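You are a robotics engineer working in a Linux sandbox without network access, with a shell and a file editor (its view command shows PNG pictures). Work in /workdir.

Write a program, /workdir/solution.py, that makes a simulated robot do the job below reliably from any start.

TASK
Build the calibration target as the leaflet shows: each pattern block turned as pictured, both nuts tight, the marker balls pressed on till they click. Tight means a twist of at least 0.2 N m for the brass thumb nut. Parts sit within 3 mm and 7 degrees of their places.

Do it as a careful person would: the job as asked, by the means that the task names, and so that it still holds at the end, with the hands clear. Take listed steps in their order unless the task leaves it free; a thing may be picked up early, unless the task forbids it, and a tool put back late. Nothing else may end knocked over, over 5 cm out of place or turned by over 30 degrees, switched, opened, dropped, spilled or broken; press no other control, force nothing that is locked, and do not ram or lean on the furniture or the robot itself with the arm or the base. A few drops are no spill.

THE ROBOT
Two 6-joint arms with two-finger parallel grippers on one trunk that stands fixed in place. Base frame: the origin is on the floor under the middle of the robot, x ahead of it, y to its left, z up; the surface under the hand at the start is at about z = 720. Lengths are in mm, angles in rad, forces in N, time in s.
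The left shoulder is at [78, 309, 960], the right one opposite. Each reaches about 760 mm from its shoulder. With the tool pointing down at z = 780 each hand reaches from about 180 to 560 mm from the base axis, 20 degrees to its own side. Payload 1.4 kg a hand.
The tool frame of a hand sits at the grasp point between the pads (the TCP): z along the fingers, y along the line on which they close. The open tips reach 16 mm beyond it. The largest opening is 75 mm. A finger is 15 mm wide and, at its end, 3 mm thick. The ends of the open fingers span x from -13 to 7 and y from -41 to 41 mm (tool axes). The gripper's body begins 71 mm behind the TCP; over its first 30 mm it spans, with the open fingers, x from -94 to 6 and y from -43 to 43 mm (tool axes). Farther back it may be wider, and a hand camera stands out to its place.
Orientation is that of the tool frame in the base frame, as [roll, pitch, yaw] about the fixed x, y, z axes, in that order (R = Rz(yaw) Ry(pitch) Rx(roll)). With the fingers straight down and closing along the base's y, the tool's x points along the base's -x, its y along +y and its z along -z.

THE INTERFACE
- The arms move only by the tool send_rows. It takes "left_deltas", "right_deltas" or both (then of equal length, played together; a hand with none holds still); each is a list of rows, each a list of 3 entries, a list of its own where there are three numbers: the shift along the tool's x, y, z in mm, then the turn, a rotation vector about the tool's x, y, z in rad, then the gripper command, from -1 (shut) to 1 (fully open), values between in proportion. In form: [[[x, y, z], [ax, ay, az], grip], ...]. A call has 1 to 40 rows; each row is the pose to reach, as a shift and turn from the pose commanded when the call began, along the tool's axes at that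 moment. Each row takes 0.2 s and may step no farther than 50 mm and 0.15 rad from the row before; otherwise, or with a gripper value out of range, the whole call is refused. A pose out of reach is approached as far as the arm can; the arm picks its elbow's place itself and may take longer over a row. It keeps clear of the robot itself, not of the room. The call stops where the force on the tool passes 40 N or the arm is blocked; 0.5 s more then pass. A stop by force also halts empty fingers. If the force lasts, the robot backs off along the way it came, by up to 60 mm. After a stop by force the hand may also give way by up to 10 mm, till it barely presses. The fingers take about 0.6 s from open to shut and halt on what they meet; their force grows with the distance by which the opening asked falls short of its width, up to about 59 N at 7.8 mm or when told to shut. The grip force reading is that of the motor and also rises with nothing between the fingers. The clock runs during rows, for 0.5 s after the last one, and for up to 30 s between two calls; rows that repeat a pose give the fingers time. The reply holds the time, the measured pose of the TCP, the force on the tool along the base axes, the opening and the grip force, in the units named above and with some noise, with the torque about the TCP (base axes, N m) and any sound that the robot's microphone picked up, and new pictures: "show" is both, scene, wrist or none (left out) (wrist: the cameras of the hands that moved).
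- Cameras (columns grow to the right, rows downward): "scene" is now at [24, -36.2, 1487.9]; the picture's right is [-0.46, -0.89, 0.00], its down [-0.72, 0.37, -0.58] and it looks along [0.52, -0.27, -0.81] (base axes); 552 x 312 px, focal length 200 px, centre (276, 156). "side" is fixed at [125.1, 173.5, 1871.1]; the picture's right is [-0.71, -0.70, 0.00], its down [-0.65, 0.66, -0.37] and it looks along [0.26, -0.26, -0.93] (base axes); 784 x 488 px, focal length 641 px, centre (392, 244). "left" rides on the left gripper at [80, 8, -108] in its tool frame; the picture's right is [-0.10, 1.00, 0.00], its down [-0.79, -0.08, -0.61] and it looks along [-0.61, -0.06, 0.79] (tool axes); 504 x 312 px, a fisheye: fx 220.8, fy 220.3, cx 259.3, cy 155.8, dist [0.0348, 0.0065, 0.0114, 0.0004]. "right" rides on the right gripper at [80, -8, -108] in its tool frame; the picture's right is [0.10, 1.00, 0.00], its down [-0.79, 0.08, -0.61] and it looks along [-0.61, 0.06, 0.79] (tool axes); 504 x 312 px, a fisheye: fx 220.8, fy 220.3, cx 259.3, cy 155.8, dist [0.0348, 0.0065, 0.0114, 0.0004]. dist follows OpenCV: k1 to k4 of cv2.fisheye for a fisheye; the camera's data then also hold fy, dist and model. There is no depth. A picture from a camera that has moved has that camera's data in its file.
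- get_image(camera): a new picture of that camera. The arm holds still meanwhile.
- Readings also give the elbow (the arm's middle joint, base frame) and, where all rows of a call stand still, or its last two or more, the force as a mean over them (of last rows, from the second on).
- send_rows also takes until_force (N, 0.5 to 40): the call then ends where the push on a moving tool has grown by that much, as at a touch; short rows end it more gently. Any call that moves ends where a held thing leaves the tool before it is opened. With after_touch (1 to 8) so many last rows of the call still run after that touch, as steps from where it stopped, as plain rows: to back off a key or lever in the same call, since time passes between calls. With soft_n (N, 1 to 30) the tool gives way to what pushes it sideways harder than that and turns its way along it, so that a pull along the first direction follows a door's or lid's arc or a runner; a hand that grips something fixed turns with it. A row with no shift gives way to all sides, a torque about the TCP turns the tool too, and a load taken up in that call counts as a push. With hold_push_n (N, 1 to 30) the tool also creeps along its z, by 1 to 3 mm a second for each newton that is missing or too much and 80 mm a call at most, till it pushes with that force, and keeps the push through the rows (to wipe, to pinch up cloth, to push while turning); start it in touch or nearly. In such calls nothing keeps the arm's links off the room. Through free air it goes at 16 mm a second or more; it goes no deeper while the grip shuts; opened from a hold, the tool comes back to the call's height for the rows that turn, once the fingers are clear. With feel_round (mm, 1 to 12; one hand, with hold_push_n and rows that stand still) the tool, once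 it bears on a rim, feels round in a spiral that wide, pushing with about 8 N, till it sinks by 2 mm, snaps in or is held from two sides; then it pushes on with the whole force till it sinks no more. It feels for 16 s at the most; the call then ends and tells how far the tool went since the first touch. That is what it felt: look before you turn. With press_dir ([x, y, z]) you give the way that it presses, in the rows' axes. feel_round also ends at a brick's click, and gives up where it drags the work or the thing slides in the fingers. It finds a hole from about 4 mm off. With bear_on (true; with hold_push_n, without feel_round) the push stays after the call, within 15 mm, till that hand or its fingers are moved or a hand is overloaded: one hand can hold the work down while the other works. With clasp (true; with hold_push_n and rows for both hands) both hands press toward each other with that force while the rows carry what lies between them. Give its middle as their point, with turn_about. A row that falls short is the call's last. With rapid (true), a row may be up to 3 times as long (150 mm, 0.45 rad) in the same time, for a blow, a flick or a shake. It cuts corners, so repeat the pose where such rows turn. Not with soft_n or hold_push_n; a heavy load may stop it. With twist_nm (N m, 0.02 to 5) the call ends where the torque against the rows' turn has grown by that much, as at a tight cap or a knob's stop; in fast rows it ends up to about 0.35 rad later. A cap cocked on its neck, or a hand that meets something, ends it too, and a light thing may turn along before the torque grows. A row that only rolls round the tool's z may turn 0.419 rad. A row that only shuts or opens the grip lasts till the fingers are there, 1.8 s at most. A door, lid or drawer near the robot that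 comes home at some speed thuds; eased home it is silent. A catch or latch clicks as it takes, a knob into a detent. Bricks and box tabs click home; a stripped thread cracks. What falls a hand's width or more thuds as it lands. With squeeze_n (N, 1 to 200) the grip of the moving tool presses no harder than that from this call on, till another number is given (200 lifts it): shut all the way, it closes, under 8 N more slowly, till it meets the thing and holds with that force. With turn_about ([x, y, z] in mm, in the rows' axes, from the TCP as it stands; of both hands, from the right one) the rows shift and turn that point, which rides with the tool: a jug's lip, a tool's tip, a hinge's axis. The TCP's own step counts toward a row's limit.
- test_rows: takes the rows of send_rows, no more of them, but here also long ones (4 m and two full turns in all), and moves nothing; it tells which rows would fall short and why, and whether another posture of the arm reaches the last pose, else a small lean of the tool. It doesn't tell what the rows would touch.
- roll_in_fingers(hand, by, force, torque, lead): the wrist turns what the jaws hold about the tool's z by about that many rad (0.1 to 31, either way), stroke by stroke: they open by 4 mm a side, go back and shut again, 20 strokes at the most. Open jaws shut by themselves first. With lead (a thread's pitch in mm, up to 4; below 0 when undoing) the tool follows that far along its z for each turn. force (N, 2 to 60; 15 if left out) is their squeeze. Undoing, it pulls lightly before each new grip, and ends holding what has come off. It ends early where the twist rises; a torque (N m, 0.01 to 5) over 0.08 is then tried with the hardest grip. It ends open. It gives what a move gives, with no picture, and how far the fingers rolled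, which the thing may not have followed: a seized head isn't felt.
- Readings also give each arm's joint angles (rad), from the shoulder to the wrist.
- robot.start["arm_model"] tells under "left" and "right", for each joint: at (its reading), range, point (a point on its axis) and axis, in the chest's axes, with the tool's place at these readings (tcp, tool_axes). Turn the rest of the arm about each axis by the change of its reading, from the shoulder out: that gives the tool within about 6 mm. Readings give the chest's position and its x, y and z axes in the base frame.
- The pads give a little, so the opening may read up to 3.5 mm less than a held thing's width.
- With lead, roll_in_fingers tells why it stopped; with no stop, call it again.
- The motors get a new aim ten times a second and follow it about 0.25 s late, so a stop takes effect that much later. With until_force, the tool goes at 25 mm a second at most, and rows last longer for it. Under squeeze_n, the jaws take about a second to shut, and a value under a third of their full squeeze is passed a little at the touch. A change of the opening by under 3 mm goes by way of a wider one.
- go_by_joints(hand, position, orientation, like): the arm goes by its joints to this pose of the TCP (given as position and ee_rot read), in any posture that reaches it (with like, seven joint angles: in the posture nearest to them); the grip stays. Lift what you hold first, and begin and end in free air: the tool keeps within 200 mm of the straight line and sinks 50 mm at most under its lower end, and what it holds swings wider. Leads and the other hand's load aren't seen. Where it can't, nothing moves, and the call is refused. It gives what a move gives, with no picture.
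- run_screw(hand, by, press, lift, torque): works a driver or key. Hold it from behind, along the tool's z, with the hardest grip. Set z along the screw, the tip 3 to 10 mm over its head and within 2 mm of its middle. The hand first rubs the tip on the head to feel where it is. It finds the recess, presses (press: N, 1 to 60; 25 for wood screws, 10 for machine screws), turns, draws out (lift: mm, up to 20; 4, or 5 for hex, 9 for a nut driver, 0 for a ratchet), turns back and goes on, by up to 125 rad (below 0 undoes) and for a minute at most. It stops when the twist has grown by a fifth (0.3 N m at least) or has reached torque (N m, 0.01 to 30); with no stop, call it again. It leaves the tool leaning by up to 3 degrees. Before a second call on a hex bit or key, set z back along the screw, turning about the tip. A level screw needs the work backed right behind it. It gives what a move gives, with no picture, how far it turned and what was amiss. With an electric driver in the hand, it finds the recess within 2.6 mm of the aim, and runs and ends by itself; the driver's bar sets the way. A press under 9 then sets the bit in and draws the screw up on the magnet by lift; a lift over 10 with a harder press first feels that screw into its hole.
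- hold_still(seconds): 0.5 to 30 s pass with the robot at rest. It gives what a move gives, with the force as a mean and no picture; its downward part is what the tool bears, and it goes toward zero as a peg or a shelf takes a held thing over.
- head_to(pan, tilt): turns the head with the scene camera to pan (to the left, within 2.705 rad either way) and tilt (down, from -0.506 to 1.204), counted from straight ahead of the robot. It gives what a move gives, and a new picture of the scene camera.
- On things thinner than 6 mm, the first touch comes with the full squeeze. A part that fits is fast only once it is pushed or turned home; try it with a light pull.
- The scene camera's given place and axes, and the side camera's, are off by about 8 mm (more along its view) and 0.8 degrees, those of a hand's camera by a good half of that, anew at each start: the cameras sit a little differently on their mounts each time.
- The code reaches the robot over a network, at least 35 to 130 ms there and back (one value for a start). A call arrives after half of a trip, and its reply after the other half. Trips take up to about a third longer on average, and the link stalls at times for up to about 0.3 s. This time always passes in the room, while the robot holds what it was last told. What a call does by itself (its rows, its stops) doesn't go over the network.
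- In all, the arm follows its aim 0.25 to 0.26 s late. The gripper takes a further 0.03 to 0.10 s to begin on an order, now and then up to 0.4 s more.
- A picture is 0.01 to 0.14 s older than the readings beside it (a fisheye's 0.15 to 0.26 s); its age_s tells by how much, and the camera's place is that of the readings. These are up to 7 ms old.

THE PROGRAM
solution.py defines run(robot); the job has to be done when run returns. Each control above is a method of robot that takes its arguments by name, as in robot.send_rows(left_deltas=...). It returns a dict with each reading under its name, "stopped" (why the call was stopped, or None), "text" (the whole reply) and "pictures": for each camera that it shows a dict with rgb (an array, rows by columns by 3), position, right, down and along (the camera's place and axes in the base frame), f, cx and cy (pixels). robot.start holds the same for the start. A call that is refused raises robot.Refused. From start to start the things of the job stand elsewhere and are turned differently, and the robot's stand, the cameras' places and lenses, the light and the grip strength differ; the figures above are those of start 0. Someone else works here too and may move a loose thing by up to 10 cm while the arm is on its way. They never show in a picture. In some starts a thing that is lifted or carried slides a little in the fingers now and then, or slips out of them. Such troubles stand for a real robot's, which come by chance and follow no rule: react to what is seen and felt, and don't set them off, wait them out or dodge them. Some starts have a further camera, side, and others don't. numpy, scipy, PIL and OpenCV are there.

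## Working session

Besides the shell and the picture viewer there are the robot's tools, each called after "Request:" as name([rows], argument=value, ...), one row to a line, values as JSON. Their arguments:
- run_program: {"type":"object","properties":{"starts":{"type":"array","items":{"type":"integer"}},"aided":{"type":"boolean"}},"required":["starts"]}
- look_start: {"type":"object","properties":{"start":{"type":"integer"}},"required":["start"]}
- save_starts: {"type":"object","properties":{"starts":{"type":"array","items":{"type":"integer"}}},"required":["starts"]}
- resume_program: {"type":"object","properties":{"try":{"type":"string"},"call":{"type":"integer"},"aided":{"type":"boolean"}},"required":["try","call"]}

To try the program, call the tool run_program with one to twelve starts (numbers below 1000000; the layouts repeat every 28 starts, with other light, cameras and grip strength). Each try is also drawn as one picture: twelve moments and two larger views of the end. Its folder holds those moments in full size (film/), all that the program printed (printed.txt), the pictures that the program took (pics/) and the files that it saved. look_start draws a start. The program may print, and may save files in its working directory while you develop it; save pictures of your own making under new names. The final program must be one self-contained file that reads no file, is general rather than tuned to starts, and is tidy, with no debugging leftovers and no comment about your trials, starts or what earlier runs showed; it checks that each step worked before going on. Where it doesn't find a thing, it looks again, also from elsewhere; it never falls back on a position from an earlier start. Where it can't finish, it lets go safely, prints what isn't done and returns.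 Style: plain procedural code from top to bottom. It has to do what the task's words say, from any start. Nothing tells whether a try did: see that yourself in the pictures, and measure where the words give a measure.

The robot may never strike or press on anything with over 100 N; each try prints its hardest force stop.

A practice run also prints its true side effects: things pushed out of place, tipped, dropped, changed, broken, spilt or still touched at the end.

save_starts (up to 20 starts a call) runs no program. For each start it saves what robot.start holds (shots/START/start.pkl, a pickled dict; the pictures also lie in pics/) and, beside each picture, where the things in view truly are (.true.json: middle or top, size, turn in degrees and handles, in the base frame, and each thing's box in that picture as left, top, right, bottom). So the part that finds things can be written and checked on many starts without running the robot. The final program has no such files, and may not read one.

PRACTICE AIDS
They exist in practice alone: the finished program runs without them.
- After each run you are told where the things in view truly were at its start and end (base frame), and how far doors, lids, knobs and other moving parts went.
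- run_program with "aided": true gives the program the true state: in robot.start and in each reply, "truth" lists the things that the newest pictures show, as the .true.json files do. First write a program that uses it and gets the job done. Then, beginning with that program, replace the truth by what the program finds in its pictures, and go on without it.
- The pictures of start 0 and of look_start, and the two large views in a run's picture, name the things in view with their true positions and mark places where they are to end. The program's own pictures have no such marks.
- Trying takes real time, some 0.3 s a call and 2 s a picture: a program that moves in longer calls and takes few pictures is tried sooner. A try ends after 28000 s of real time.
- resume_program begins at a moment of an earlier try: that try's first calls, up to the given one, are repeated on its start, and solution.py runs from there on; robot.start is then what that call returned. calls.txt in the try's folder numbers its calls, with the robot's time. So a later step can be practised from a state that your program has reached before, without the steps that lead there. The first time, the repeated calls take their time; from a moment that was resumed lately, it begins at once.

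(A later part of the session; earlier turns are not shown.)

```bash
cd /workdir && cat src/d_vis.py src/f_see.py src/g_find.py
```

```text
# ---------------------------------------------------------------- fitting shapes to pictures

def project(view, P):
    """Pixels of points that are given in the camera's frame."""
    x, y, z = P[..., 0], P[..., 1], P[..., 2]
    if view.dist is None:
        s = 1 / np.maximum(z, 1e-3)
    else:
        r = np.maximum(np.hypot(x, y), 1e-9)
        a = np.minimum(np.arctan2(r, z), 1.5)
        k, b = view.dist, a * a
        s = a * (1 + b * (k[0] + b * (k[1] + b * (k[2] + b * k[3])))) / r
    return view.centre + view.focal * np.stack([x * s, y * s], -1)


def rays(view, uv):
    """Unit rays through pixels, in the camera's frame."""
    flat = (np.asarray(uv, float) - view.centre) / view.focal
    r = np.maximum(norm(flat), 1e-9)
    if view.dist is None:
        a = np.arctan(r)
    else:
        g = np.linspace(0, 1.5, 600)
        a = np.interp(r, g * np.polyval(np.r_[view.dist[::-1], 1], g * g), g)
    return np.concatenate([flat * (np.sin(a) / r)[..., None], np.cos(a)[..., None]], -1)


def sample(image, uv):
    flat = uv.reshape(-1, 2).astype(np.float32)
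    n = len(flat)
    flat = np.concatenate([flat, np.zeros((-n % 512 + 512, 2), np.float32)]).reshape(-1, 512, 2)
    out = cv2.remap(image, flat, None, cv2.INTER_LINEAR, borderMode=cv2.BORDER_REPLICATE)
    return out.reshape((-1,) + image.shape[2:])[:n].reshape(uv.shape[:-1] + image.shape[2:])


def make_view(picture):
    """A picture with its colours balanced on the grey table, and the mask of its usable pixels."""
    axes = Rotation.from_matrix(np.array([picture["right"], picture["down"], picture["along"]]).T)
    view = Record(pose=pose(axes.as_matrix(), picture["position"]), dist=picture.get("dist"), fingers=[], unhidden=None,
                  centre=np.array([picture["cx"], picture["cy"]]) - 0.5,
                  focal=np.array([picture["f"], picture.get("fy", picture["f"])]))
    rgb = np.asarray(picture["rgb"], np.float32)
    rows, columns = np.indices(rgb.shape[:2])
    free = (rows > 2) & (rows < rgb.shape[0] - 3) & (columns > 2) & (columns < rgb.shape[1] - 3)
    if view.dist is not None:
        across, down = (columns - view.centre[0]) / view.focal[0], (rows - view.centre[1]) / view.focal[1]
        free &= (np.hypot(across, down) < 1.18) & ((down < 0.21) | (np.abs(across) > 0.78))
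    view.free = free.astype(np.float32)
    spots = np.array(list(product(range(280, 660, 10), range(-450, 460, 10), [TABLE])))
    uv = project(view, apply(inv(view.pose), spots))
    greys = sample(rgb, uv[sample(view.free, uv) > 0.99])
    greys = greys if len(greys) > 50 else rgb[free]
    greys = greys[greys.sum(1) > 0.55 * np.percentile(greys.sum(1), 75)]
    view.image = cv2.GaussianBlur(rgb * (PALETTE[0] / np.median(greys, 0)).astype(np.float32), (0, 0), 0.6)
    return view


def fingers_in(view):
    return [(view.pose @ T, shapes) for T, shapes in view.fingers]


def visible_edges(view, T, shapes, others):
    """The edge points of a body that show in a view: places, image normals and the colours on both sides."""
    local = inv(view.pose) @ T
    eye = inv(local)[:3, 3]
    P, tangent = (np.concatenate(a) for a in zip(*[shape_edges(part, eye, view.focal[0]) for part in shapes]))
    uv = project(view, apply(local, P))
    keep = sample(view.free, uv) > 0.99
    P, tangent, uv = P[keep], tangent[keep], uv[keep]
    along = project(view, apply(local, P + 0.05 * tangent)) - uv
    normal = along[:, ::-1] * [1, -1] / np.maximum(norm(along), 1e-9)[:, None]
    probes = rays(view, (uv + np.array([-1.6, -0.15, 0.15, 1.6])[:, None, None] * normal).reshape(-1, 2))
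    depth, colour, owner = (a.reshape(4, -1) for a in cast(view.pose, [(T, shapes)] + others + fingers_in(view), probes))
    keep = (colour[0] == colour[1]) & (colour[2] == colour[3]) & (colour[1] != colour[2]) \
        & (colour[1:3].max(0, initial=0) > 1) & (depth[1:3].min(0, initial=np.inf) > norm(P - eye) - 3)
    return Record(P=P[keep], normal=normal[keep], behind=colour[1, keep], ahead=colour[2, keep],
                  outward=1.0 * (owner[1, keep] == 0) - (owner[2, keep] == 0))


def find_edges(view, uv, edges, reach):
    """Offset along each normal to the best matching colour step, and how far that step can be trusted."""
    t = np.arange(-reach - 1.0, reach + 1.01, 0.5)
    profile = sample(view.image, uv[:, None] + t[:, None] * edges.normal[:, None])
    change = PALETTE[edges.ahead] - PALETTE[edges.behind]
    axis = change - 0.75 * change.mean(1, keepdims=True)
    level = np.einsum("ntc,nc->nt", profile, axis / np.sum(axis * change, 1, keepdims=True))
    slope = level[:, 4:] - level[:, :-4] + level[:, 3:-1] - level[:, 1:-3]
    t = t[2:-2]
    peak = (slope[:, 1:-1] >= slope[:, :-2]) & (slope[:, 1:-1] > slope[:, 2:])
    score = np.where(peak, slope[:, 1:-1], 0) * (1 - 0.5 * (t[1:-1] / reach) ** 2)
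    k, n = score.argmax(1) + 1, np.arange(len(uv))
    a, b, c = slope[n, k - 1], slope[n, k], slope[n, k + 1]
    offset = t[k] + 0.25 * np.clip((a - c) / np.minimum(a - 2 * b + c, -1e-9), -1, 1)
    return offset, np.where(score.max(1) > 0, np.clip((b - 0.08) / 0.3, 0, 1), 0)


def measure_edges(view, T, shapes, others, reach):
    """For each edge point: its motion in the picture per twist of the body, its offset there, the trust in that,
    and how much it tells; pale things hardly stand out from the grey table."""
    edges = visible_edges(view, T, shapes, others)
    if not len(edges.P):
        return np.zeros((0, 7)), np.zeros(0), np.zeros(0), np.zeros(0)
    local = inv(view.pose) @ T
    Q = apply(local, edges.P)
    uv = project(view, Q)
    g = np.stack([np.sum((project(view, Q + 0.01 * local[:3, k]) - uv) * edges.normal, 1) for k in range(3)], 1) / 0.01
    telling = np.where((PALETTE[edges.ahead].min(1) > 100) & (PALETTE[edges.behind].min(1) > 100), 0.4, 1.0)
    return (np.c_[g, np.cross(edges.P, g), edges.outward], *find_edges(view, uv, edges, reach), telling)


def fit_body(views, prior, shapes, others, spread, reaches=(8, 5, 3, 2, 2), start=None):
    """Fits a body's pose to the edges in the views; spread is the prior pose's covariance, in the body's frame."""
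    T, stiff = prior if start is None else start, block_diag(np.linalg.inv(spread), 1 / 0.4 ** 2)
    for reach in reaches:
        measures = [measure_edges(view, T, shapes, others, reach) for view in views]
        J, offset, trust, telling = (np.concatenate(a) for a in zip(*measures))
        if len(J) < 6:
            return Record(pose=T, info=np.zeros((6, 6)), share=0.0, count=0, sought=0)
        back, step = np.r_[untwist(inv(T) @ prior), 0], np.zeros(7)
        for scale in (reach, reach / 2, reach / 3, reach / 4):
            weight = trust / (1 + ((offset - J @ step) / scale) ** 2) ** 2 / (0.3 * reach) ** 2
            info = J.T @ (J * weight[:, None])
            step = np.linalg.solve(info + stiff, J.T @ (weight * offset) + stiff @ back)
        T = T @ twist(step[:6])
    good = (trust > 0.2) & (np.abs(offset - J @ step) < 0.8)
    return Record(pose=T, info=info[:6, :6], share=np.average(good, weights=telling), count=good.sum(), sought=len(J))


def likely_starts(view, T, shapes, others, span, count):
    """Poses, up to span pixels from T in the picture, at which the body's edges match best."""
    edges = visible_edges(view, T, shapes, others)
    if len(edges.P) < 6:
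        return [T]
    some = slice(None, None, len(edges.P) // 300 + 1)
    change = (PALETTE[edges.ahead] - PALETTE[edges.behind])[some]
    axis = change - 0.75 * change.mean(1, keepdims=True)
    axis /= np.sum(axis * change, 1, keepdims=True)
    soft = cv2.GaussianBlur(view.image, (0, 0), 1.3)
    Q, normal = apply(inv(view.pose) @ T, edges.P[some]), edges.normal[some]
    across = np.cross(Y, Q.mean(0))
    down = np.cross(Q.mean(0), across)
    steps = np.arange(-(span // 3), span // 3 + 1) * 3 / view.focal[0]
    turns = Rotation.from_rotvec([a * across / norm(across) + b * down / norm(down)
                                  for a, b in product(steps, steps)]).as_matrix()
    uv = project(view, Q @ turns.transpose(0, 2, 1))
    rise = np.sum((sample(soft, uv + 2 * normal) - sample(soft, uv - 2 * normal)) * axis, -1)
    score = np.clip(rise, -0.5, 0.5).mean(1).reshape(len(steps), -1).astype(np.float32)
    peaks = np.flatnonzero(score >= cv2.dilate(score, np.ones((3, 3))))
    best = peaks[np.argsort(-score.ravel()[peaks])[:count]]
    return [view.pose @ pose(turns[k]) @ inv(view.pose) @ T for k in best]


# ---------------------------------------------------------------- looking

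def look(arm):
    view = make_view(listen(job.robot.get_image(camera=arm.name))["pictures"][arm.name])
    view.arm, view.joints, view.gap = arm, arm.joints, arm.gap
    return locate(view)


def locate(view):
    """Gives a hand's view its pose, as the arm's errors are now estimated."""
    view.pose = true_pose(view.arm.name, view.joints, job.errors) @ view.arm.mount
    view.fingers = finger_bodies(inv(view.arm.mount), view.gap)
    return view


def bodies_but(*left_out):
    return [(place_of(t), t.shapes) for t in job.things
            if t.local is not None and not any(t is other for other in left_out)]


def calibrate_mount(arm, views):
    """Finds the camera's place on the hand from the outlines of the open fingers."""
    shapes = [part for side in FINGERS for part in moved_shapes(FINGERS[side], Y * side * arm.gap / 2)]
    nominal = twist(CAMERA_MOUNT[arm.name])
    views = [Record(**{**vars(view), "pose": nominal, "fingers": []}) for view in views]
    fit = fit_body(views, np.eye(4), shapes, [], np.diag([4, 4, 4, 0.005, 0.005, 0.005]) ** 2, (18, 12, 8, 5, 3, 2, 2))
    arm.mount = inv(fit.pose) @ nominal


def sighting(view, thing, errors, play=0.0):
    """The plate's or rack's pose in a camera's frame, as the estimated errors have it."""
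    camera = true_pose(view.arm.name, view.joints + play, errors) @ view.arm.mount
    return inv(camera) @ on_table(*errors[SLOT[thing.kind]])


def sighting_doubt(view, thing, seen):
    """A sighting's miss, its Jacobian by the estimated errors, and its covariance from the joints' play."""
    H = slopes(lambda e: untwist(inv(seen) @ sighting(view, thing, e)), job.errors)
    G = slopes(lambda play: untwist(inv(seen) @ sighting(view, thing, job.errors, play)), np.zeros(6)) * JOINT_PLAY
    return untwist(inv(seen) @ sighting(view, thing, job.errors)), H, G @ G.T + np.diag([0.3] * 3 + [0.001] * 3) ** 2


def loosen(thing, distance, turn):
    """Allows for the plate or rack having moved."""
    slot = SLOT[thing.kind]
    job.doubt[slot, slot] += np.diag([distance, distance, turn]) ** 2


def learn_from(view, thing, fit):
    """Kalman update of the arm's errors and the landmark's place."""
    seen = inv(view.pose) @ fit.pose
    miss, H, noise = sighting_doubt(view, thing, seen)
    total = H @ job.doubt @ H.T + noise + 2 * np.linalg.inv(fit.info + 1e-6 * np.eye(6))
    gain = job.doubt @ H.T @ np.linalg.inv(total)
    job.errors = job.errors - gain @ miss
    job.doubt = job.doubt - gain @ total @ gain.T
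    take_readings(job.reply)
    fit.pose = locate(view).pose @ seen


def best_fit(view, prior, shapes, others, spread):
    """Fits a body from as many first guesses as the prior's spread calls for."""
    span = np.sqrt(np.trace(spread[:3, :3])) / norm((prior - view.pose)[:3, 3]) * view.focal[0]
    starts = likely_starts(view, prior, shapes, others, int(min(span, 60)), 4) if span > 9 else []
    return max((fit_body([view], prior, shapes, others, spread, start=T) for T in [prior] + starts),
               key=lambda fit: fit.count * fit.share)


def see_landmark(view, thing, learn=True, slack=0.0):
    """Fits the plate, or the rack with what stands in it, near where it is expected, give or take the slack.
    Tells whether it is there, or None if too little of it would show."""
    seen = sighting(view, thing, job.errors)
    _, H, noise = sighting_doubt(view, thing, seen)
    spread = 4 * (H @ job.doubt @ H.T + noise) + np.diag(slack * np.array([1, 1, 0.3, 0.001, 0.001, 0.005])) ** 2
    riders = [t for t in job.things if t.on is thing and thing.kind == "rack"]
    shapes = thing.shapes + [part for t in riders for part in moved_shapes(t.shapes, t.local[:3, 3])]
    fit = best_fit(view, locate(view).pose @ seen, shapes, bodies_but(thing, *riders), spread)
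    dbg('   ', thing.kind, '%.2f/%d' % (fit.share, fit.count), show(fit.pose), slack or '')
    if fit.share < 0.7 or fit.count < 60:
        return False if fit.sought > 100 else None
    if learn:
        loosen(thing, slack, slack / 200)
        learn_from(view, thing, fit)
    put(thing, fit.pose)
    return True


def note_landmark(thing, T, distance, turn):
    job.errors[SLOT[thing.kind]] = [*T[:2, 3], yaw_of(T)]
    loosen(thing, distance, turn)
    put(thing, on_table(*job.errors[SLOT[thing.kind]]))


def new_thing(kind, colour):
    shapes = {"plate": plate_shapes, "rack": rack_shapes}[kind]() if kind in SLOT else part_shapes(kind, colour)
    job.things.append(Record(kind=kind, colour=colour, shapes=shapes, footprint=cloud(shapes[:1], 12), on=None, local=None, last=None))
    return job.things[-1]


# How far a part may be from where it is expected: shifts along, then turns about two level axes and the vertical.
STANDING = np.array([6, 6, 1.5, 0.006, 0.006, 0.12])
SEATED = np.array([1, 1, 0.3, 0.002, 0.002, 0.02])
GRIPPED = np.array([2, 2, 0.3, 0.01, 0.01, 0.05])
RESTING = np.array([0.4, 0.4, 3, 0.03, 0.03, 0.02])
HELD = np.array([0.6, 1, 2, 0.02, 0.012, 0.02])
SLID = np.array([3, 1, 8, 0.02, 0.15, 0.03])


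def see_part(view, thing, prior, sizes, about=None):
    about = shift(prior[:3, 3]) if about is None else about
    fit = best_fit(view, prior, thing.shapes, bodies_but(thing), spread_about(about, prior, sizes))
    dbg('   ', thing.kind, '%.2f/%d' % (fit.share, fit.count), show(inv(about) @ fit.pose @ inv(prior) @ about))
    fit.good = fit.share > 0.5 and fit.count > 12
    return fit


# ---------------------------------------------------------------- searching the table

CELL = 2.0
WHOLE_TABLE = (150, 880, -660, 660)


def hue_and_strength(rgb):
    a, b = rgb[..., 0] - (rgb[..., 1] + rgb[..., 2]) / 2, (rgb[..., 1] - rgb[..., 2]) * 0.866
    return np.arctan2(b, a), np.hypot(a, b) / (rgb.max(-1) + 15)


def likeness(view, colour):
    """How much each pixel looks like a colour, from 0 to 1."""
    hue, strength = hue_and_strength(view.image)
    own_hue, own_strength = hue_and_strength(np.array(COLOURS[colour], float))
    if own_strength > 0.2:
        like = np.clip(2.5 * strength / own_strength - 0.5, 0, 1) * np.exp(-(wrap(hue - own_hue) / 0.3) ** 4)
    else:
        light = view.image.max(-1)
        around = cv2.medianBlur(np.clip(light[::4, ::4], 0, 255).astype(np.uint8), 17)
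        ratio = light / np.clip(cv2.resize(around, light.shape[::-1]), 85, 255)
        like = np.clip((0.8 - ratio) / 0.3 if colour == "black" else (ratio - 1.04) / 0.15, 0, 1)
        like *= np.clip((0.45 - strength) / 0.2, 0, 1)
    return like.astype(np.float32)


def unhidden(view):
    """The mask of a view's usable pixels that the fingers don't hide."""
    if view.unhidden is not None:
        return view.unhidden
    rows, columns = view.free.shape
    grid = np.stack(np.meshgrid(np.arange(0, columns, 4), np.arange(0, rows, 4)), -1) + 1.5
    hidden = cast(view.pose, fingers_in(view), rays(view, grid.reshape(-1, 2)))[1].reshape(grid.shape[:2]) > 1
    view.unhidden = view.free * (1 - cv2.resize(cv2.dilate(hidden.astype(np.float32), np.ones((3, 3))), (columns, rows)))
    return view.unhidden


def table_map(views, colours, height, area):
    """The colours that the views show at a height over the table, as seen from straight above."""
    cells = np.stack(np.meshgrid(np.arange(*area[:2], CELL), np.arange(*area[2:], CELL), indexing="ij"), -1)
    points = np.dstack([cells, np.full(cells.shape[:2], TABLE + height)])
    total, weights = np.zeros((len(colours),) + cells.shape[:2]), 0.02
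    for view in views:
        Q = apply(inv(view.pose), points)
        uv = project(view, Q)
        weight = sample(unhidden(view), uv) * (300 / norm(Q)) ** 3
        total += [weight * sample(likeness(view, colour), uv) for colour in colours]
        weights = weights + weight
    return cells, (total / weights).astype(np.float32)


def stamp(shapes, lying):
    """A body seen from above: its colours, a kernel for each, and the height of what shows."""
    n = int(max(norm(apply(lying, part.centre)[:2]) + part.radius for part in shapes) / CELL) + 5
    span = np.arange(-n, n + 1) * CELL
    ways = np.array(list(product(span, span, [-1e4])))
    depth, colour, _ = cast(shift(Z * 1e4), [(lying, shapes)], ways / norm(ways)[:, None])
    height = 1e4 - np.median(depth[colour > 1])
    colour = colour.reshape(len(span), -1)
    near = cv2.dilate((colour > 1).astype(np.uint8), cv2.getStructuringElement(cv2.MORPH_ELLIPSE, (11, 11)))
    shown = [k for k in np.unique(colour) if k > 1]
    kernels = [(colour == k) - near * (colour == k).sum() / near.sum() for k in shown]
    return [NAMES[k] for k in shown], [(k / np.sum(k * k)).astype(np.float32) for k in kernels], height


def candidates(views, shapes, yaws, area=WHOLE_TABLE, lying=np.eye(4), blur=1.0):
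    """Scores and poses on the table at which the views look like a body, the best first."""
    colours, kernels, height = stamp(shapes, lying)
    cells, maps = table_map(views, colours, height, area)
    maps = [cv2.GaussianBlur(m, (0, 0), blur) for m in maps]
    best, best_yaw = np.zeros_like(maps[0]), np.zeros_like(maps[0])
    for yaw in yaws:
        turn = cv2.getRotationMatrix2D((len(kernels[0]) // 2,) * 2, np.degrees(yaw), 1)
        scores = [cv2.filter2D(m, -1, cv2.warpAffine(k, turn, k.shape), borderType=cv2.BORDER_CONSTANT)
                  for m, k in zip(maps, kernels)]
        score = np.maximum(scores, 0).prod(0) ** (1 / len(scores))
        best_yaw[score > best] = yaw
        best = np.maximum(best, score)
    peaks = np.argwhere((best >= cv2.dilate(best, np.ones((11, 11)))) & (best > 0.04))
    found = [(best[i, j], on_table(*cells[i, j], best_yaw[i, j]) @ lying) for i, j in peaks]
    return sorted(found, key=lambda entry: -entry[0])


def square(T, half):
    x, y = T[:2, 3]
    return x - half, x + half, y - half, y + half


def nearest_views(views, T, count):
    """The nearest of the views that show a place."""
    showing = [view for view in views if sample(unhidden(view), project(view, apply(inv(view.pose), [T[:3, 3]])))[0] > 0.9]
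    return sorted(showing, key=lambda view: norm((view.pose - T)[:3, 3]))[:count]


def search(views, thing, area=WHOLE_TABLE):
    """Looks for a part that stands on the table and notes where it is."""
    kind, taken, found = KINDS[thing.kind], relief(bodies_but(thing), 1), []
    yaws = np.arange(0, 2 * np.pi / kind.alike - 0.01, 6 / thing.shapes[0].radius)
    free = [(score, T) for score, T in candidates(views, thing.shapes, yaws, area) if headroom(taken, T, [Z]) > 0]
    for score, T in free[:3]:
        fits = [see_part(view, thing, T, STANDING) for view in nearest_views(views, shift(Z * 12) @ T, 2)]
        if fits and np.mean([fit.share for fit in fits]) > 0.55:
            found.append((score * np.mean([fit.share for fit in fits]), max(fits, key=lambda fit: fit.share).pose))
    if found:
        put(thing, settled(max(found, key=lambda entry: entry[0])[1]))
    dbg('search', thing.kind, thing.colour, [round(float(a), 2) for a, _ in found], found and show(thing.local))
    return bool(found)
```

```bash
cd /workdir && cat src/h_plan.py src/i_survey.py
```

```text
# ---------------------------------------------------------------- keeping clear

GRID_CORNER, GRID_SIZE = np.array([100, -750]), np.array([850, 1500])


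def relief(bodies, margin):
    """Heights of the bodies on a 1 mm grid, each body widened by the margin."""
    heights = np.full(GRID_SIZE, TABLE, np.float32)
    hulls = [apply(T, part.centre + part.corners) for T, shapes in bodies + job.keep_off for part in shapes]
    for corners in sorted(hulls, key=lambda corners: corners[:, 2].max()):
        outline = cv2.convexHull((corners[:, :2] - GRID_CORNER).round().astype(np.int32)[:, ::-1].copy())
        cv2.fillConvexPoly(heights, outline, corners[:, 2].max())
        cv2.polylines(heights, [outline], True, corners[:, 2].max(), 2 * margin)
    return heights


def headroom(heights, T, points):
    """How far the points of a body at T are above a relief at the least."""
    P = apply(T, points)
    cells = np.clip((P[:, :2] - GRID_CORNER).round().astype(int), 0, GRID_SIZE - 1)
    return (P[:, 2] - heights[cells[:, 0], cells[:, 1]]).min()


def cloud(shapes, step):
    """The shapes' corners, and points about a step apart on the lines between them."""
    points = [part.centre + np.linspace(a, b, int(norm(b - a) / step) + 2)
              for part in shapes for a, b in combinations(part.corners, 2)]
    points = np.concatenate(points)
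    return np.r_[corners_of(shapes), points[np.unique((points / step).round(), axis=0, return_index=True)[1]]]


FINGER_CLOUD, HAND_CLOUD = cloud(FINGERS[1], 9), cloud(HAND, 22)


def finger_cloud(opening):
    finger = FINGER_CLOUD + Y * opening / 2
    return np.r_[finger, finger * [1, -1, 1]]


def eased(n):
    return (1 - np.cos(np.pi * np.arange(1, n + 1) / n)) / 2


def reachable_joints(arm, T):
    return np.clip(joints_for(arm, T), JOINT_LOW + 0.04, JOINT_HIGH - 0.04)


def climb(arm, T, start, end):
    """Postures for a straight move between two heights above T."""
    n = int(abs(end - start) / 9) + 2 if abs(end - start) > 1 else 0
    return [reachable_joints(arm, shift(Z * (start + (end - start) * s)) @ T) for s in eased(n)]


def route(arm, goal):
    """Postures that lead up, across and down to the goal, as low as the things in between allow."""
    start, heights = arm.local, np.maximum(relief(bodies_but(arm.load), 18), TABLE + 14)
    points = np.r_[finger_cloud(max(arm.gap, arm.opening)), HAND_CLOUD]
    if arm.load:
        points = np.r_[points, apply(arm.load.local, cloud(arm.load.shapes, 12))]
    for level in np.arange(min(start[2, 3], goal[2, 3], 1000), 1001, 8):
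        up, down = max(level - start[2, 3], 0), max(level - goal[2, 3], 0)
        A, B = shift(Z * up) @ start, shift(Z * down) @ goal
        a, b = reachable_joints(arm, A), reachable_joints(arm, B)
        n = int(max(norm((B - A)[:3, 3]) / 24, np.abs(b - a).max() / 0.08)) + 3
        across = [a + (b - a) * s for s in eased(n)]
        if all(headroom(heights, true_pose(arm.name, q, job.errors), points) > 16 for q in [a] + across):
            break
    return climb(arm, start, 0, up) + across + climb(arm, goal, down, 0)


def travel(arm, goal):
    for other in job.arms.values():
        if other is not arm:
            park(other)
    arm.parked = False
    must(follow(arm, route(arm, goal), rest=4), f"the {arm.name} arm was stopped")


def lookout(arm, reach, height, inward, turn, tilt):
    """A tool pose given from the arm's shoulder; angles count toward the other arm."""
    s = -SIDE[arm.name]
    return tool_pose(shoulder(arm.name) + rz(s * inward) @ [reach, 0, height - 960], s * (inward + turn), tilt)


def park(arm):
    if not arm.parked:
        arm.parked = follow(arm, route(arm, lookout(arm, 255, 950, -0.1, 0.3, 0.1)))


# ---------------------------------------------------------------- choosing grips

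TILT_STEP = np.pi / 22
IMPOSSIBLE = Record(cost=np.inf)


def grip_points(kind, colour):
    """Where a part may be held: the place on it, how far beyond the TCP that lies, and a surcharge."""
    point = Z * KINDS[kind].grip
    if kind == "post":
        return [(Z * z, 10, 0.002 * z) for z in sorted({max(SHAFT[colour] - 45, point[2]), SHAFT[colour] - 12})]
    off_middle = [(point + X * x, 10, 0.7) for x in (-40, 40)] if kind == "bar" else []
    return [(point, 10, 0.0), (point, 13, 1.0)] + off_middle


@cache
def holds_on(kind, colour):
    """Every hold on a part: a key that like holds share, a surcharge, and the tool's pose in the part's frame."""
    sides, alike, holds = KINDS[kind].sides, KINDS[kind].alike, []
    for n, ((point, depth, surcharge), step) in enumerate(product(grip_points(kind, colour), range(44))):
        grip = tool_pose(point, 0, step * TILT_STEP) @ shift(-Z * depth)
        holds += [((n, side % (sides // alike)), surcharge, pose(rz(np.pi / 2 + 2 * np.pi * side / sides)) @ grip)
                  for side in range(sides)]
    keys, surcharges, poses = zip(*holds)
    return keys, np.array(surcharges), np.array(poses)


def strain(arm, T):
    """A cost that grows toward the joints' ends and toward a straight elbow."""
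    q = joints_for(arm, T)
    room, bend = min((q - JOINT_LOW).min(), (JOINT_HIGH - q).min()), q[2] - FOREARM_BEND
    return 0.004 / room ** 2 + 0.15 / bend ** 3 if room > 0.055 and bend > 0.3 else np.inf


def surroundings(*left_out):
    return {margin: relief(bodies_but(*left_out), margin) for margin in (2, 7, 15)}


def crowding(around, T, opening):
    """A cost for the hand being near other things."""
    fingers = finger_cloud(opening)
    if headroom(around[2], T, fingers) < 0.5 or headroom(around[7], T, HAND_CLOUD) < 4:
        return np.inf
    return 0.25 * (headroom(around[7], T, fingers) < 0.5) + 0.25 * (headroom(around[15], T, HAND_CLOUD) < 14)


def effort(arm, tool, thing, T, around, plays):
    """The cost of holding a thing that is at T, and the play by which the jaws then open."""
    kind, cost = KINDS[thing.kind], strain(arm, tool)
    if cost == np.inf:
        return cost, 0
    sight = np.linspace((tool @ arm.mount)[:3, 3], T[:3, 3] + Z * (kind.rim + 4), 30)[:-6]
    cost += 0.5 * (headroom(around[2], np.eye(4), sight) < 0)
    return min((cost + crowding(around, tool, kind.width + play) + 0.08 * (plays[0] - play), play) for play in plays)


def grips(thing, T, around, plays=(16, 9)):
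    """The ways to hold a thing that is at T: the cheapest one for each arm and key."""
    keys, surcharges, poses = holds_on(thing.kind, thing.colour)
    tools, ways = T @ poses, {}
    tilt, cant = np.arctan2(-tools[:, 2, 0], -tools[:, 2, 2]), tools[:, 2, 1]
    for arm in job.arms.values():
        askew = wrap(heading_of(tools.transpose(1, 2, 0)) - bearing(arm.name, T[:3, 3]))
        costs = surcharges + (tilt - 0.25) ** 2 + 0.04 * askew ** 2 + 10 * cant ** 2
        usable = np.flatnonzero((np.abs(askew) < 2.2) & (np.abs(cant) < 0.3) & (tilt > -0.8) & (tilt < 1.05))
        for k in usable[np.argsort(costs[usable])]:
            best = ways.get((arm.name, keys[k]), IMPOSSIBLE).cost
            if costs[k] < best:
                cost, play = effort(arm, tools[k], thing, T, around, plays)
                if costs[k] + cost < best:
                    ways[arm.name, keys[k]] = Record(cost=costs[k] + cost, arm=arm, grip=poses[k], play=play)
    return ways


def best_move(here, there, care):
    """The cheapest hold that works at both ends; care is the weight of the second end."""
    moves = [Record(cost=0.6 * here[key].cost + care * there[key].cost, pick=here[key], drop=there[key])
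             for key in here if key in there]
    return min(moves, key=lambda move: move.cost, default=IMPOSSIBLE)


def free_spots(thing, hands, reserved=()):
    """Places with room round them on the part of the table that the kit covers, the handiest first."""
    spots = np.array(list(product(range(260, 600, 25), np.arange(*job.kit_span, 25), [TABLE])))
    awkward = sum(np.abs(norm((spots - shoulder(hand))[:, :2]) - 380) for hand in hands)
    spots = spots[np.argsort(norm(spots - place_of(thing)[:3, 3]) + 3 * awkward)]
    yaws = np.arange(0, 2 * np.pi / KINDS[thing.kind].alike - 0.01, np.pi / 6)
    for margin in (26, 12):
        heights = relief(bodies_but(thing) + list(reserved), margin)
        for (x, y, _), yaw in product(spots, yaws):
            T = on_table(x, y, yaw)
            if headroom(heights, T, thing.footprint) > -0.5 and on_known_table(apply(T, thing.footprint)) \
                    and all(250 < reach_of(hand, T) < 540 for hand in hands):
                yield Record(on=None, local=T)


def on_known_table(P):
    return P[:, 0].min() > 230 and job.kit_span[0] < P[:, 1].min() and P[:, 1].max() < job.kit_span[1]


def stations(thing, hands, reserved):
    """Some places where a part may wait: empty sockets for a post, else spots on the table."""
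    if thing.kind == "post":
        return [seat for seat in job.seats if seat.kind == "post" and not seat.filled]
    teams = [[hand] for hand in SIDE if hand in hands] + [list(SIDE)]
    return [spot for team in teams for spot in islice(free_spots(thing, team, reserved), 144 // KINDS[thing.kind].sides)]


def plan_detour(thing, here, there, around, reserved=()):
    """A move to a place from which the thing's seat is reached well."""
    best = IMPOSSIBLE
    for goal in stations(thing, {hand for hand, _ in here}, reserved) if here else []:
        ways = grips(thing, place_of(goal), around)
        move = best_move(here, ways, 0.6)
        cost = move.cost + min(best_move(ways, there, 1.5).cost, 20) + norm((place_of(goal) - place_of(thing))[:3, 3]) / 2000
        if cost < best.cost:
            best = Record(cost=cost, pick=move.pick, drop=move.drop, goal=goal)
    return best


def plan_move(thing, seat):
    """The move that takes a thing to its seat, or else to a place where it can be gripped anew."""
    around = surroundings(thing)
    here, there = grips(thing, place_of(thing), around), grips(thing, place_of(seat), around, [8])
    move = Record(**vars(best_move(here, there, 1.5)), goal=seat)
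    if here and there and move.cost > 0.6 * cheapest(here) + 1.5 * cheapest(there) + 0.7:
        detour = plan_detour(thing, here, there, around)
        if detour.cost + 0.4 < move.cost:
            return detour
    return move


def cheapest(ways):
    return min(way.cost for way in ways.values())


# ---------------------------------------------------------------- choosing where to work

def swept(A, B, margin=0):
    """The ground that the plate covers on its way from A to B, as a body."""
    corners = corners_of(job.plate.shapes[:1])
    corners += np.sign(corners) * [margin, margin, 0]
    return np.eye(4), [solid("plate", np.r_[apply(A, corners), apply(B, corners)])]


def loose_parts():
    return [t for t in job.things if t.kind in KINDS and t.on is None and t.local is not None]


def gap_to(body, thing):
    """Roughly, the distance over the table between a convex body and a thing."""
    part = body[1][0]
    walls = part.planes[np.abs(part.planes[:, 2]) < 0.1]
    P = apply(inv(body[0]) @ place_of(thing), thing.footprint) - part.centre
    return (P @ walls[:, :3].T + walls[:, 3]).max(1).min()


def in_the_way(A, B):
    """The loose parts that the plate would meet or crowd on its way from A to B."""
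    way, end = swept(A, B), swept(B, B)
    return [part for part in loose_parts() if gap_to(way, part) < 12 or gap_to(end, part) < 24]


def reach_of(hand, T):
    return norm((T[:3, 3] - shoulder(hand))[:2])


def share_out(seats, plate_pose):
    """Gives each seat a part so that one arm reaches both as easily as can be; returns the cost."""
    parts = [t for t in job.things if t.kind in KINDS]
    costs = np.full((len(seats), len(parts)), 1e6)
    for (i, seat), (j, part) in product(enumerate(seats), enumerate(parts)):
        if (seat.kind, seat.colour) == (part.kind, part.colour):
            ends = [plate_pose @ seat.local] + ([place_of(part)] if part.local is not None else [])
            costs[i, j] = min(sum(np.exp((reach_of(hand, T) - 620) / 45) for T in ends) for hand in SIDE)
    rows, columns = linear_sum_assignment(costs)
    for i, j in zip(rows, columns):
        seats[i].part = parts[j]
    return costs[rows, columns].sum()


def work_place(seats):
    """Where the plate should lie so that the arms reach all seats and can turn the nuts from straight above."""
    now, options = settled(place_of(job.plate)), []
    for x, y in product(range(425, 500, 15), range(-180, 181, 15)):
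        T = on_table(x, y, yaw_of(now))
        cost = sum(np.exp((min(reach_of(hand, T @ shift([*stud, 0])) for hand in SIDE) - 435) / 15) for stud in STUDS)
        if cost < 20:
            way = swept(now, T)
            cost += share_out(seats, T) + 0.7 * len(in_the_way(now, T))
            cost += 0.5 * max(min(gap_to(swept(now, now), job.rack), 20) - gap_to(way, job.rack), 0)
            cost += 0.04 * max(50 - gap_to(swept(T, T), job.rack), 0) + 0.004 * norm((T - now)[:3, 3])
            options.append((cost, T))
    T = min(options, key=lambda option: option[0])[1]
    share_out(seats, T)
    return T


def widest_stroke(seat):
    """The arm that can turn a nut farthest in one go, and the headings from which and to which it turns."""
    around, best = surroundings(seat.part), (None, 0, 0)
    for arm in job.arms.values():
        first = None
        for heading in bearing(arm.name, place_of(seat)[:3, 3]) + np.arange(1.8, -1.81, -0.1):
            T = nut_grip(seat, heading, 5)
            free = room_to_move(joints_for(arm, T)) > 0.08 and crowding(around, T, 42) == 0
            first = (heading if first is None else first) if free else None
            if free and first - heading > best[1] - best[2]:
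                best = arm, first, heading
    return best


def nut_grip(seat, heading, height):
    """The upright tool with its fingertips so high above the nut's seat."""
    return tool_pose(place_of(seat)[:3, 3] + Z * height, heading, 0) @ shift([1.5, 0, -17])


# ---------------------------------------------------------------- finding the kit

TOUR = [(220, 940, -0.1, 0, 0), (420, 910, -0.1, 0, 0.15), (430, 900, 0.2, 0.9, 0.15), (540, 900, 0.4, 0.8, 0.5),
        (520, 900, 0.5, 0, 0.5), (510, 900, 0.6, -0.9, 0.4), (400, 900, 0.5, 0, 0.1), (280, 910, 0.7, 0, 0)]
SECOND_TOUR = [(240, 920, 0.5, 0.7, -0.1), (400, 920, 0.7, 0, 0.15), (500, 920, 0.2, -0.2, 0.4),
               (480, 920, -0.15, 0.3, 0.3), (330, 920, -0.2, 0, 0)]


def tour(stations):
    """Views from both hands at a row of lookouts."""
    views = []
    for arm, station in product(job.arms.values(), stations):
        travel(arm, lookout(arm, *station))
        views.append(look(arm))
    return views


def head_view(pan, tilt):
    for arm in job.arms.values():
        park(arm)
    return make_view(job.robot.head_to(pan=pan, tilt=tilt)["pictures"]["scene"])


def find_landmark(thing, overviews, views):
    """Picks out the plate or rack in the overviews and confirms it in the hands' views, which calibrates the arms."""
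    before = job.errors.copy(), job.doubt.copy(), thing.local
    for _, T in candidates(overviews, thing.shapes, np.radians(range(-90, 90, 5)))[:3]:
        note_landmark(thing, T, *((12, 0.03) if thing is job.plate else (20, 0.06)))
        order = sorted(views, key=lambda view: -len(visible_edges(locate(view), T, thing.shapes, []).P))[:12]
        missed = [view for view in order if not see_landmark(view, thing)]
        missed = [view for view in missed if not see_landmark(view, thing)]
        if len(order) - len(missed) >= (8 if thing is job.plate else 3):
            note_landmark(thing, on_table(*job.errors[SLOT[thing.kind]]), 0, 0)
            return True
        job.errors, job.doubt, thing.local = before[0].copy(), before[1].copy(), before[2]
    return False


def regain(thing, overview=None, views=None):
    """Finds the plate or rack wherever it lies."""
    overview, views = overview or head_view(0.0, 1.05), views or tour(TOUR)
    if not (find_landmark(thing, [overview], views) or find_landmark(thing, [head_view(0.3, 0.85)], views)
            or find_landmark(thing, views, views)):
        raise Setback(f"the {thing.kind} isn't to be found")


def read_rack(views):
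    """Notes the balls in the rack and which post stands in which holder."""
    slots = [place_of(job.rack) @ shift([0, k * RACK_PITCH, RACK_TOP]) for k in range(-2, 3)]
    posts = [new_thing("post", colour) for colour, _, _ in SOCKETS]
    match = np.zeros((len(slots), len(posts)))
    for (i, slot), (j, post) in product(enumerate(slots), enumerate(posts)):
        T = slot @ shift(X * RACK_ROW)
        match[i, j] = sum(see_part(view, post, T, SEATED).share for view in nearest_views(views, T @ shift(Z * 40), 4))
    dbg('rack', (match * 10).round().tolist())
    for i, j in zip(*linear_sum_assignment(-match)):
        put(posts[j], slots[i] @ shift(X * RACK_ROW), job.rack)
        put(new_thing("ball", "pearl"), slots[i] @ shift(-X * RACK_ROW), job.rack)


def find_kit():
    """Finds the plate, the rack and the loose parts."""
    overview, views = head_view(0.0, 1.05), tour(TOUR)
    for arm in job.arms.values():
        calibrate_mount(arm, [view for view in views if view.arm is arm][1:7:2])
    job.plate, job.rack = new_thing("plate", "plate"), new_thing("rack", "wood")
    for thing in (job.plate, job.rack):
        regain(thing, overview, views)
    job.keep_off.append((place_of(job.plate), LEAFLET))
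    views = [locate(view) for view in views]
    read_rack(views)
    seats = [seat for seat in leaflet_steps() if seat.kind not in ("post", "ball")]
    seats.sort(key=lambda seat: (["bar", "block", "level", "nut"].index(seat.kind), seat.colour == "white"))
    missing = [thing for thing in [new_thing(seat.kind, seat.colour) for seat in seats] if not search(views, thing)]
    if missing:
        views = tour(SECOND_TOUR)
        for thing in missing:
            search(views, thing)
    covered = np.concatenate([apply(T, corners_of(shapes)) for T, shapes in bodies_but()])
    job.kit_span = covered[:, 1].min(), covered[:, 1].max()


def close_views(p):
    """Views of a place from nearby and from several sides."""
    arm = min(job.arms.values(), key=lambda arm: reach_of(arm.name, shift(p)))
    arm.opening, heights, views = 75.0, relief(bodies_but(), 18), []
    for turn in (-0.9, 0, 0.9):
        heading = bearing(arm.name, p) + turn
        tools = [tool_pose([*p[:2], TABLE + height], heading, tilt) @ shift(-X * ahead)
                 for height, ahead, tilt in product((110, 140, 180), (0, -40, -80), (0.1, 0.3, 0.5, 0.7))]
        clear = (T for T in tools if strain(arm, T) < 3 and headroom(heights, T, np.r_[finger_cloud(75), HAND_CLOUD]) > 18)
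        for tool in islice(clear, 1):
            travel(arm, tool)
            views.append(look_round(arm))
    return views


def find_again(seat):
    """Looks for a part that has gone: first round the place where it was last, then over the whole table."""
    thing = seat.part
    if thing.last is not None:
        views = close_views(thing.last[:3, 3])
        if thing.kind != "ball" and views and sits(views[-1], seat, thing):
            put(thing, place_of(seat), job.plate)
            seat.filled = True
        if seat.filled or search(views, thing, square(thing.last, 200)):
            return
    must(any(search(tour(stations), thing) for stations in (SECOND_TOUR, TOUR)),
         f"the {thing.colour} {thing.kind} isn't to be found")
```

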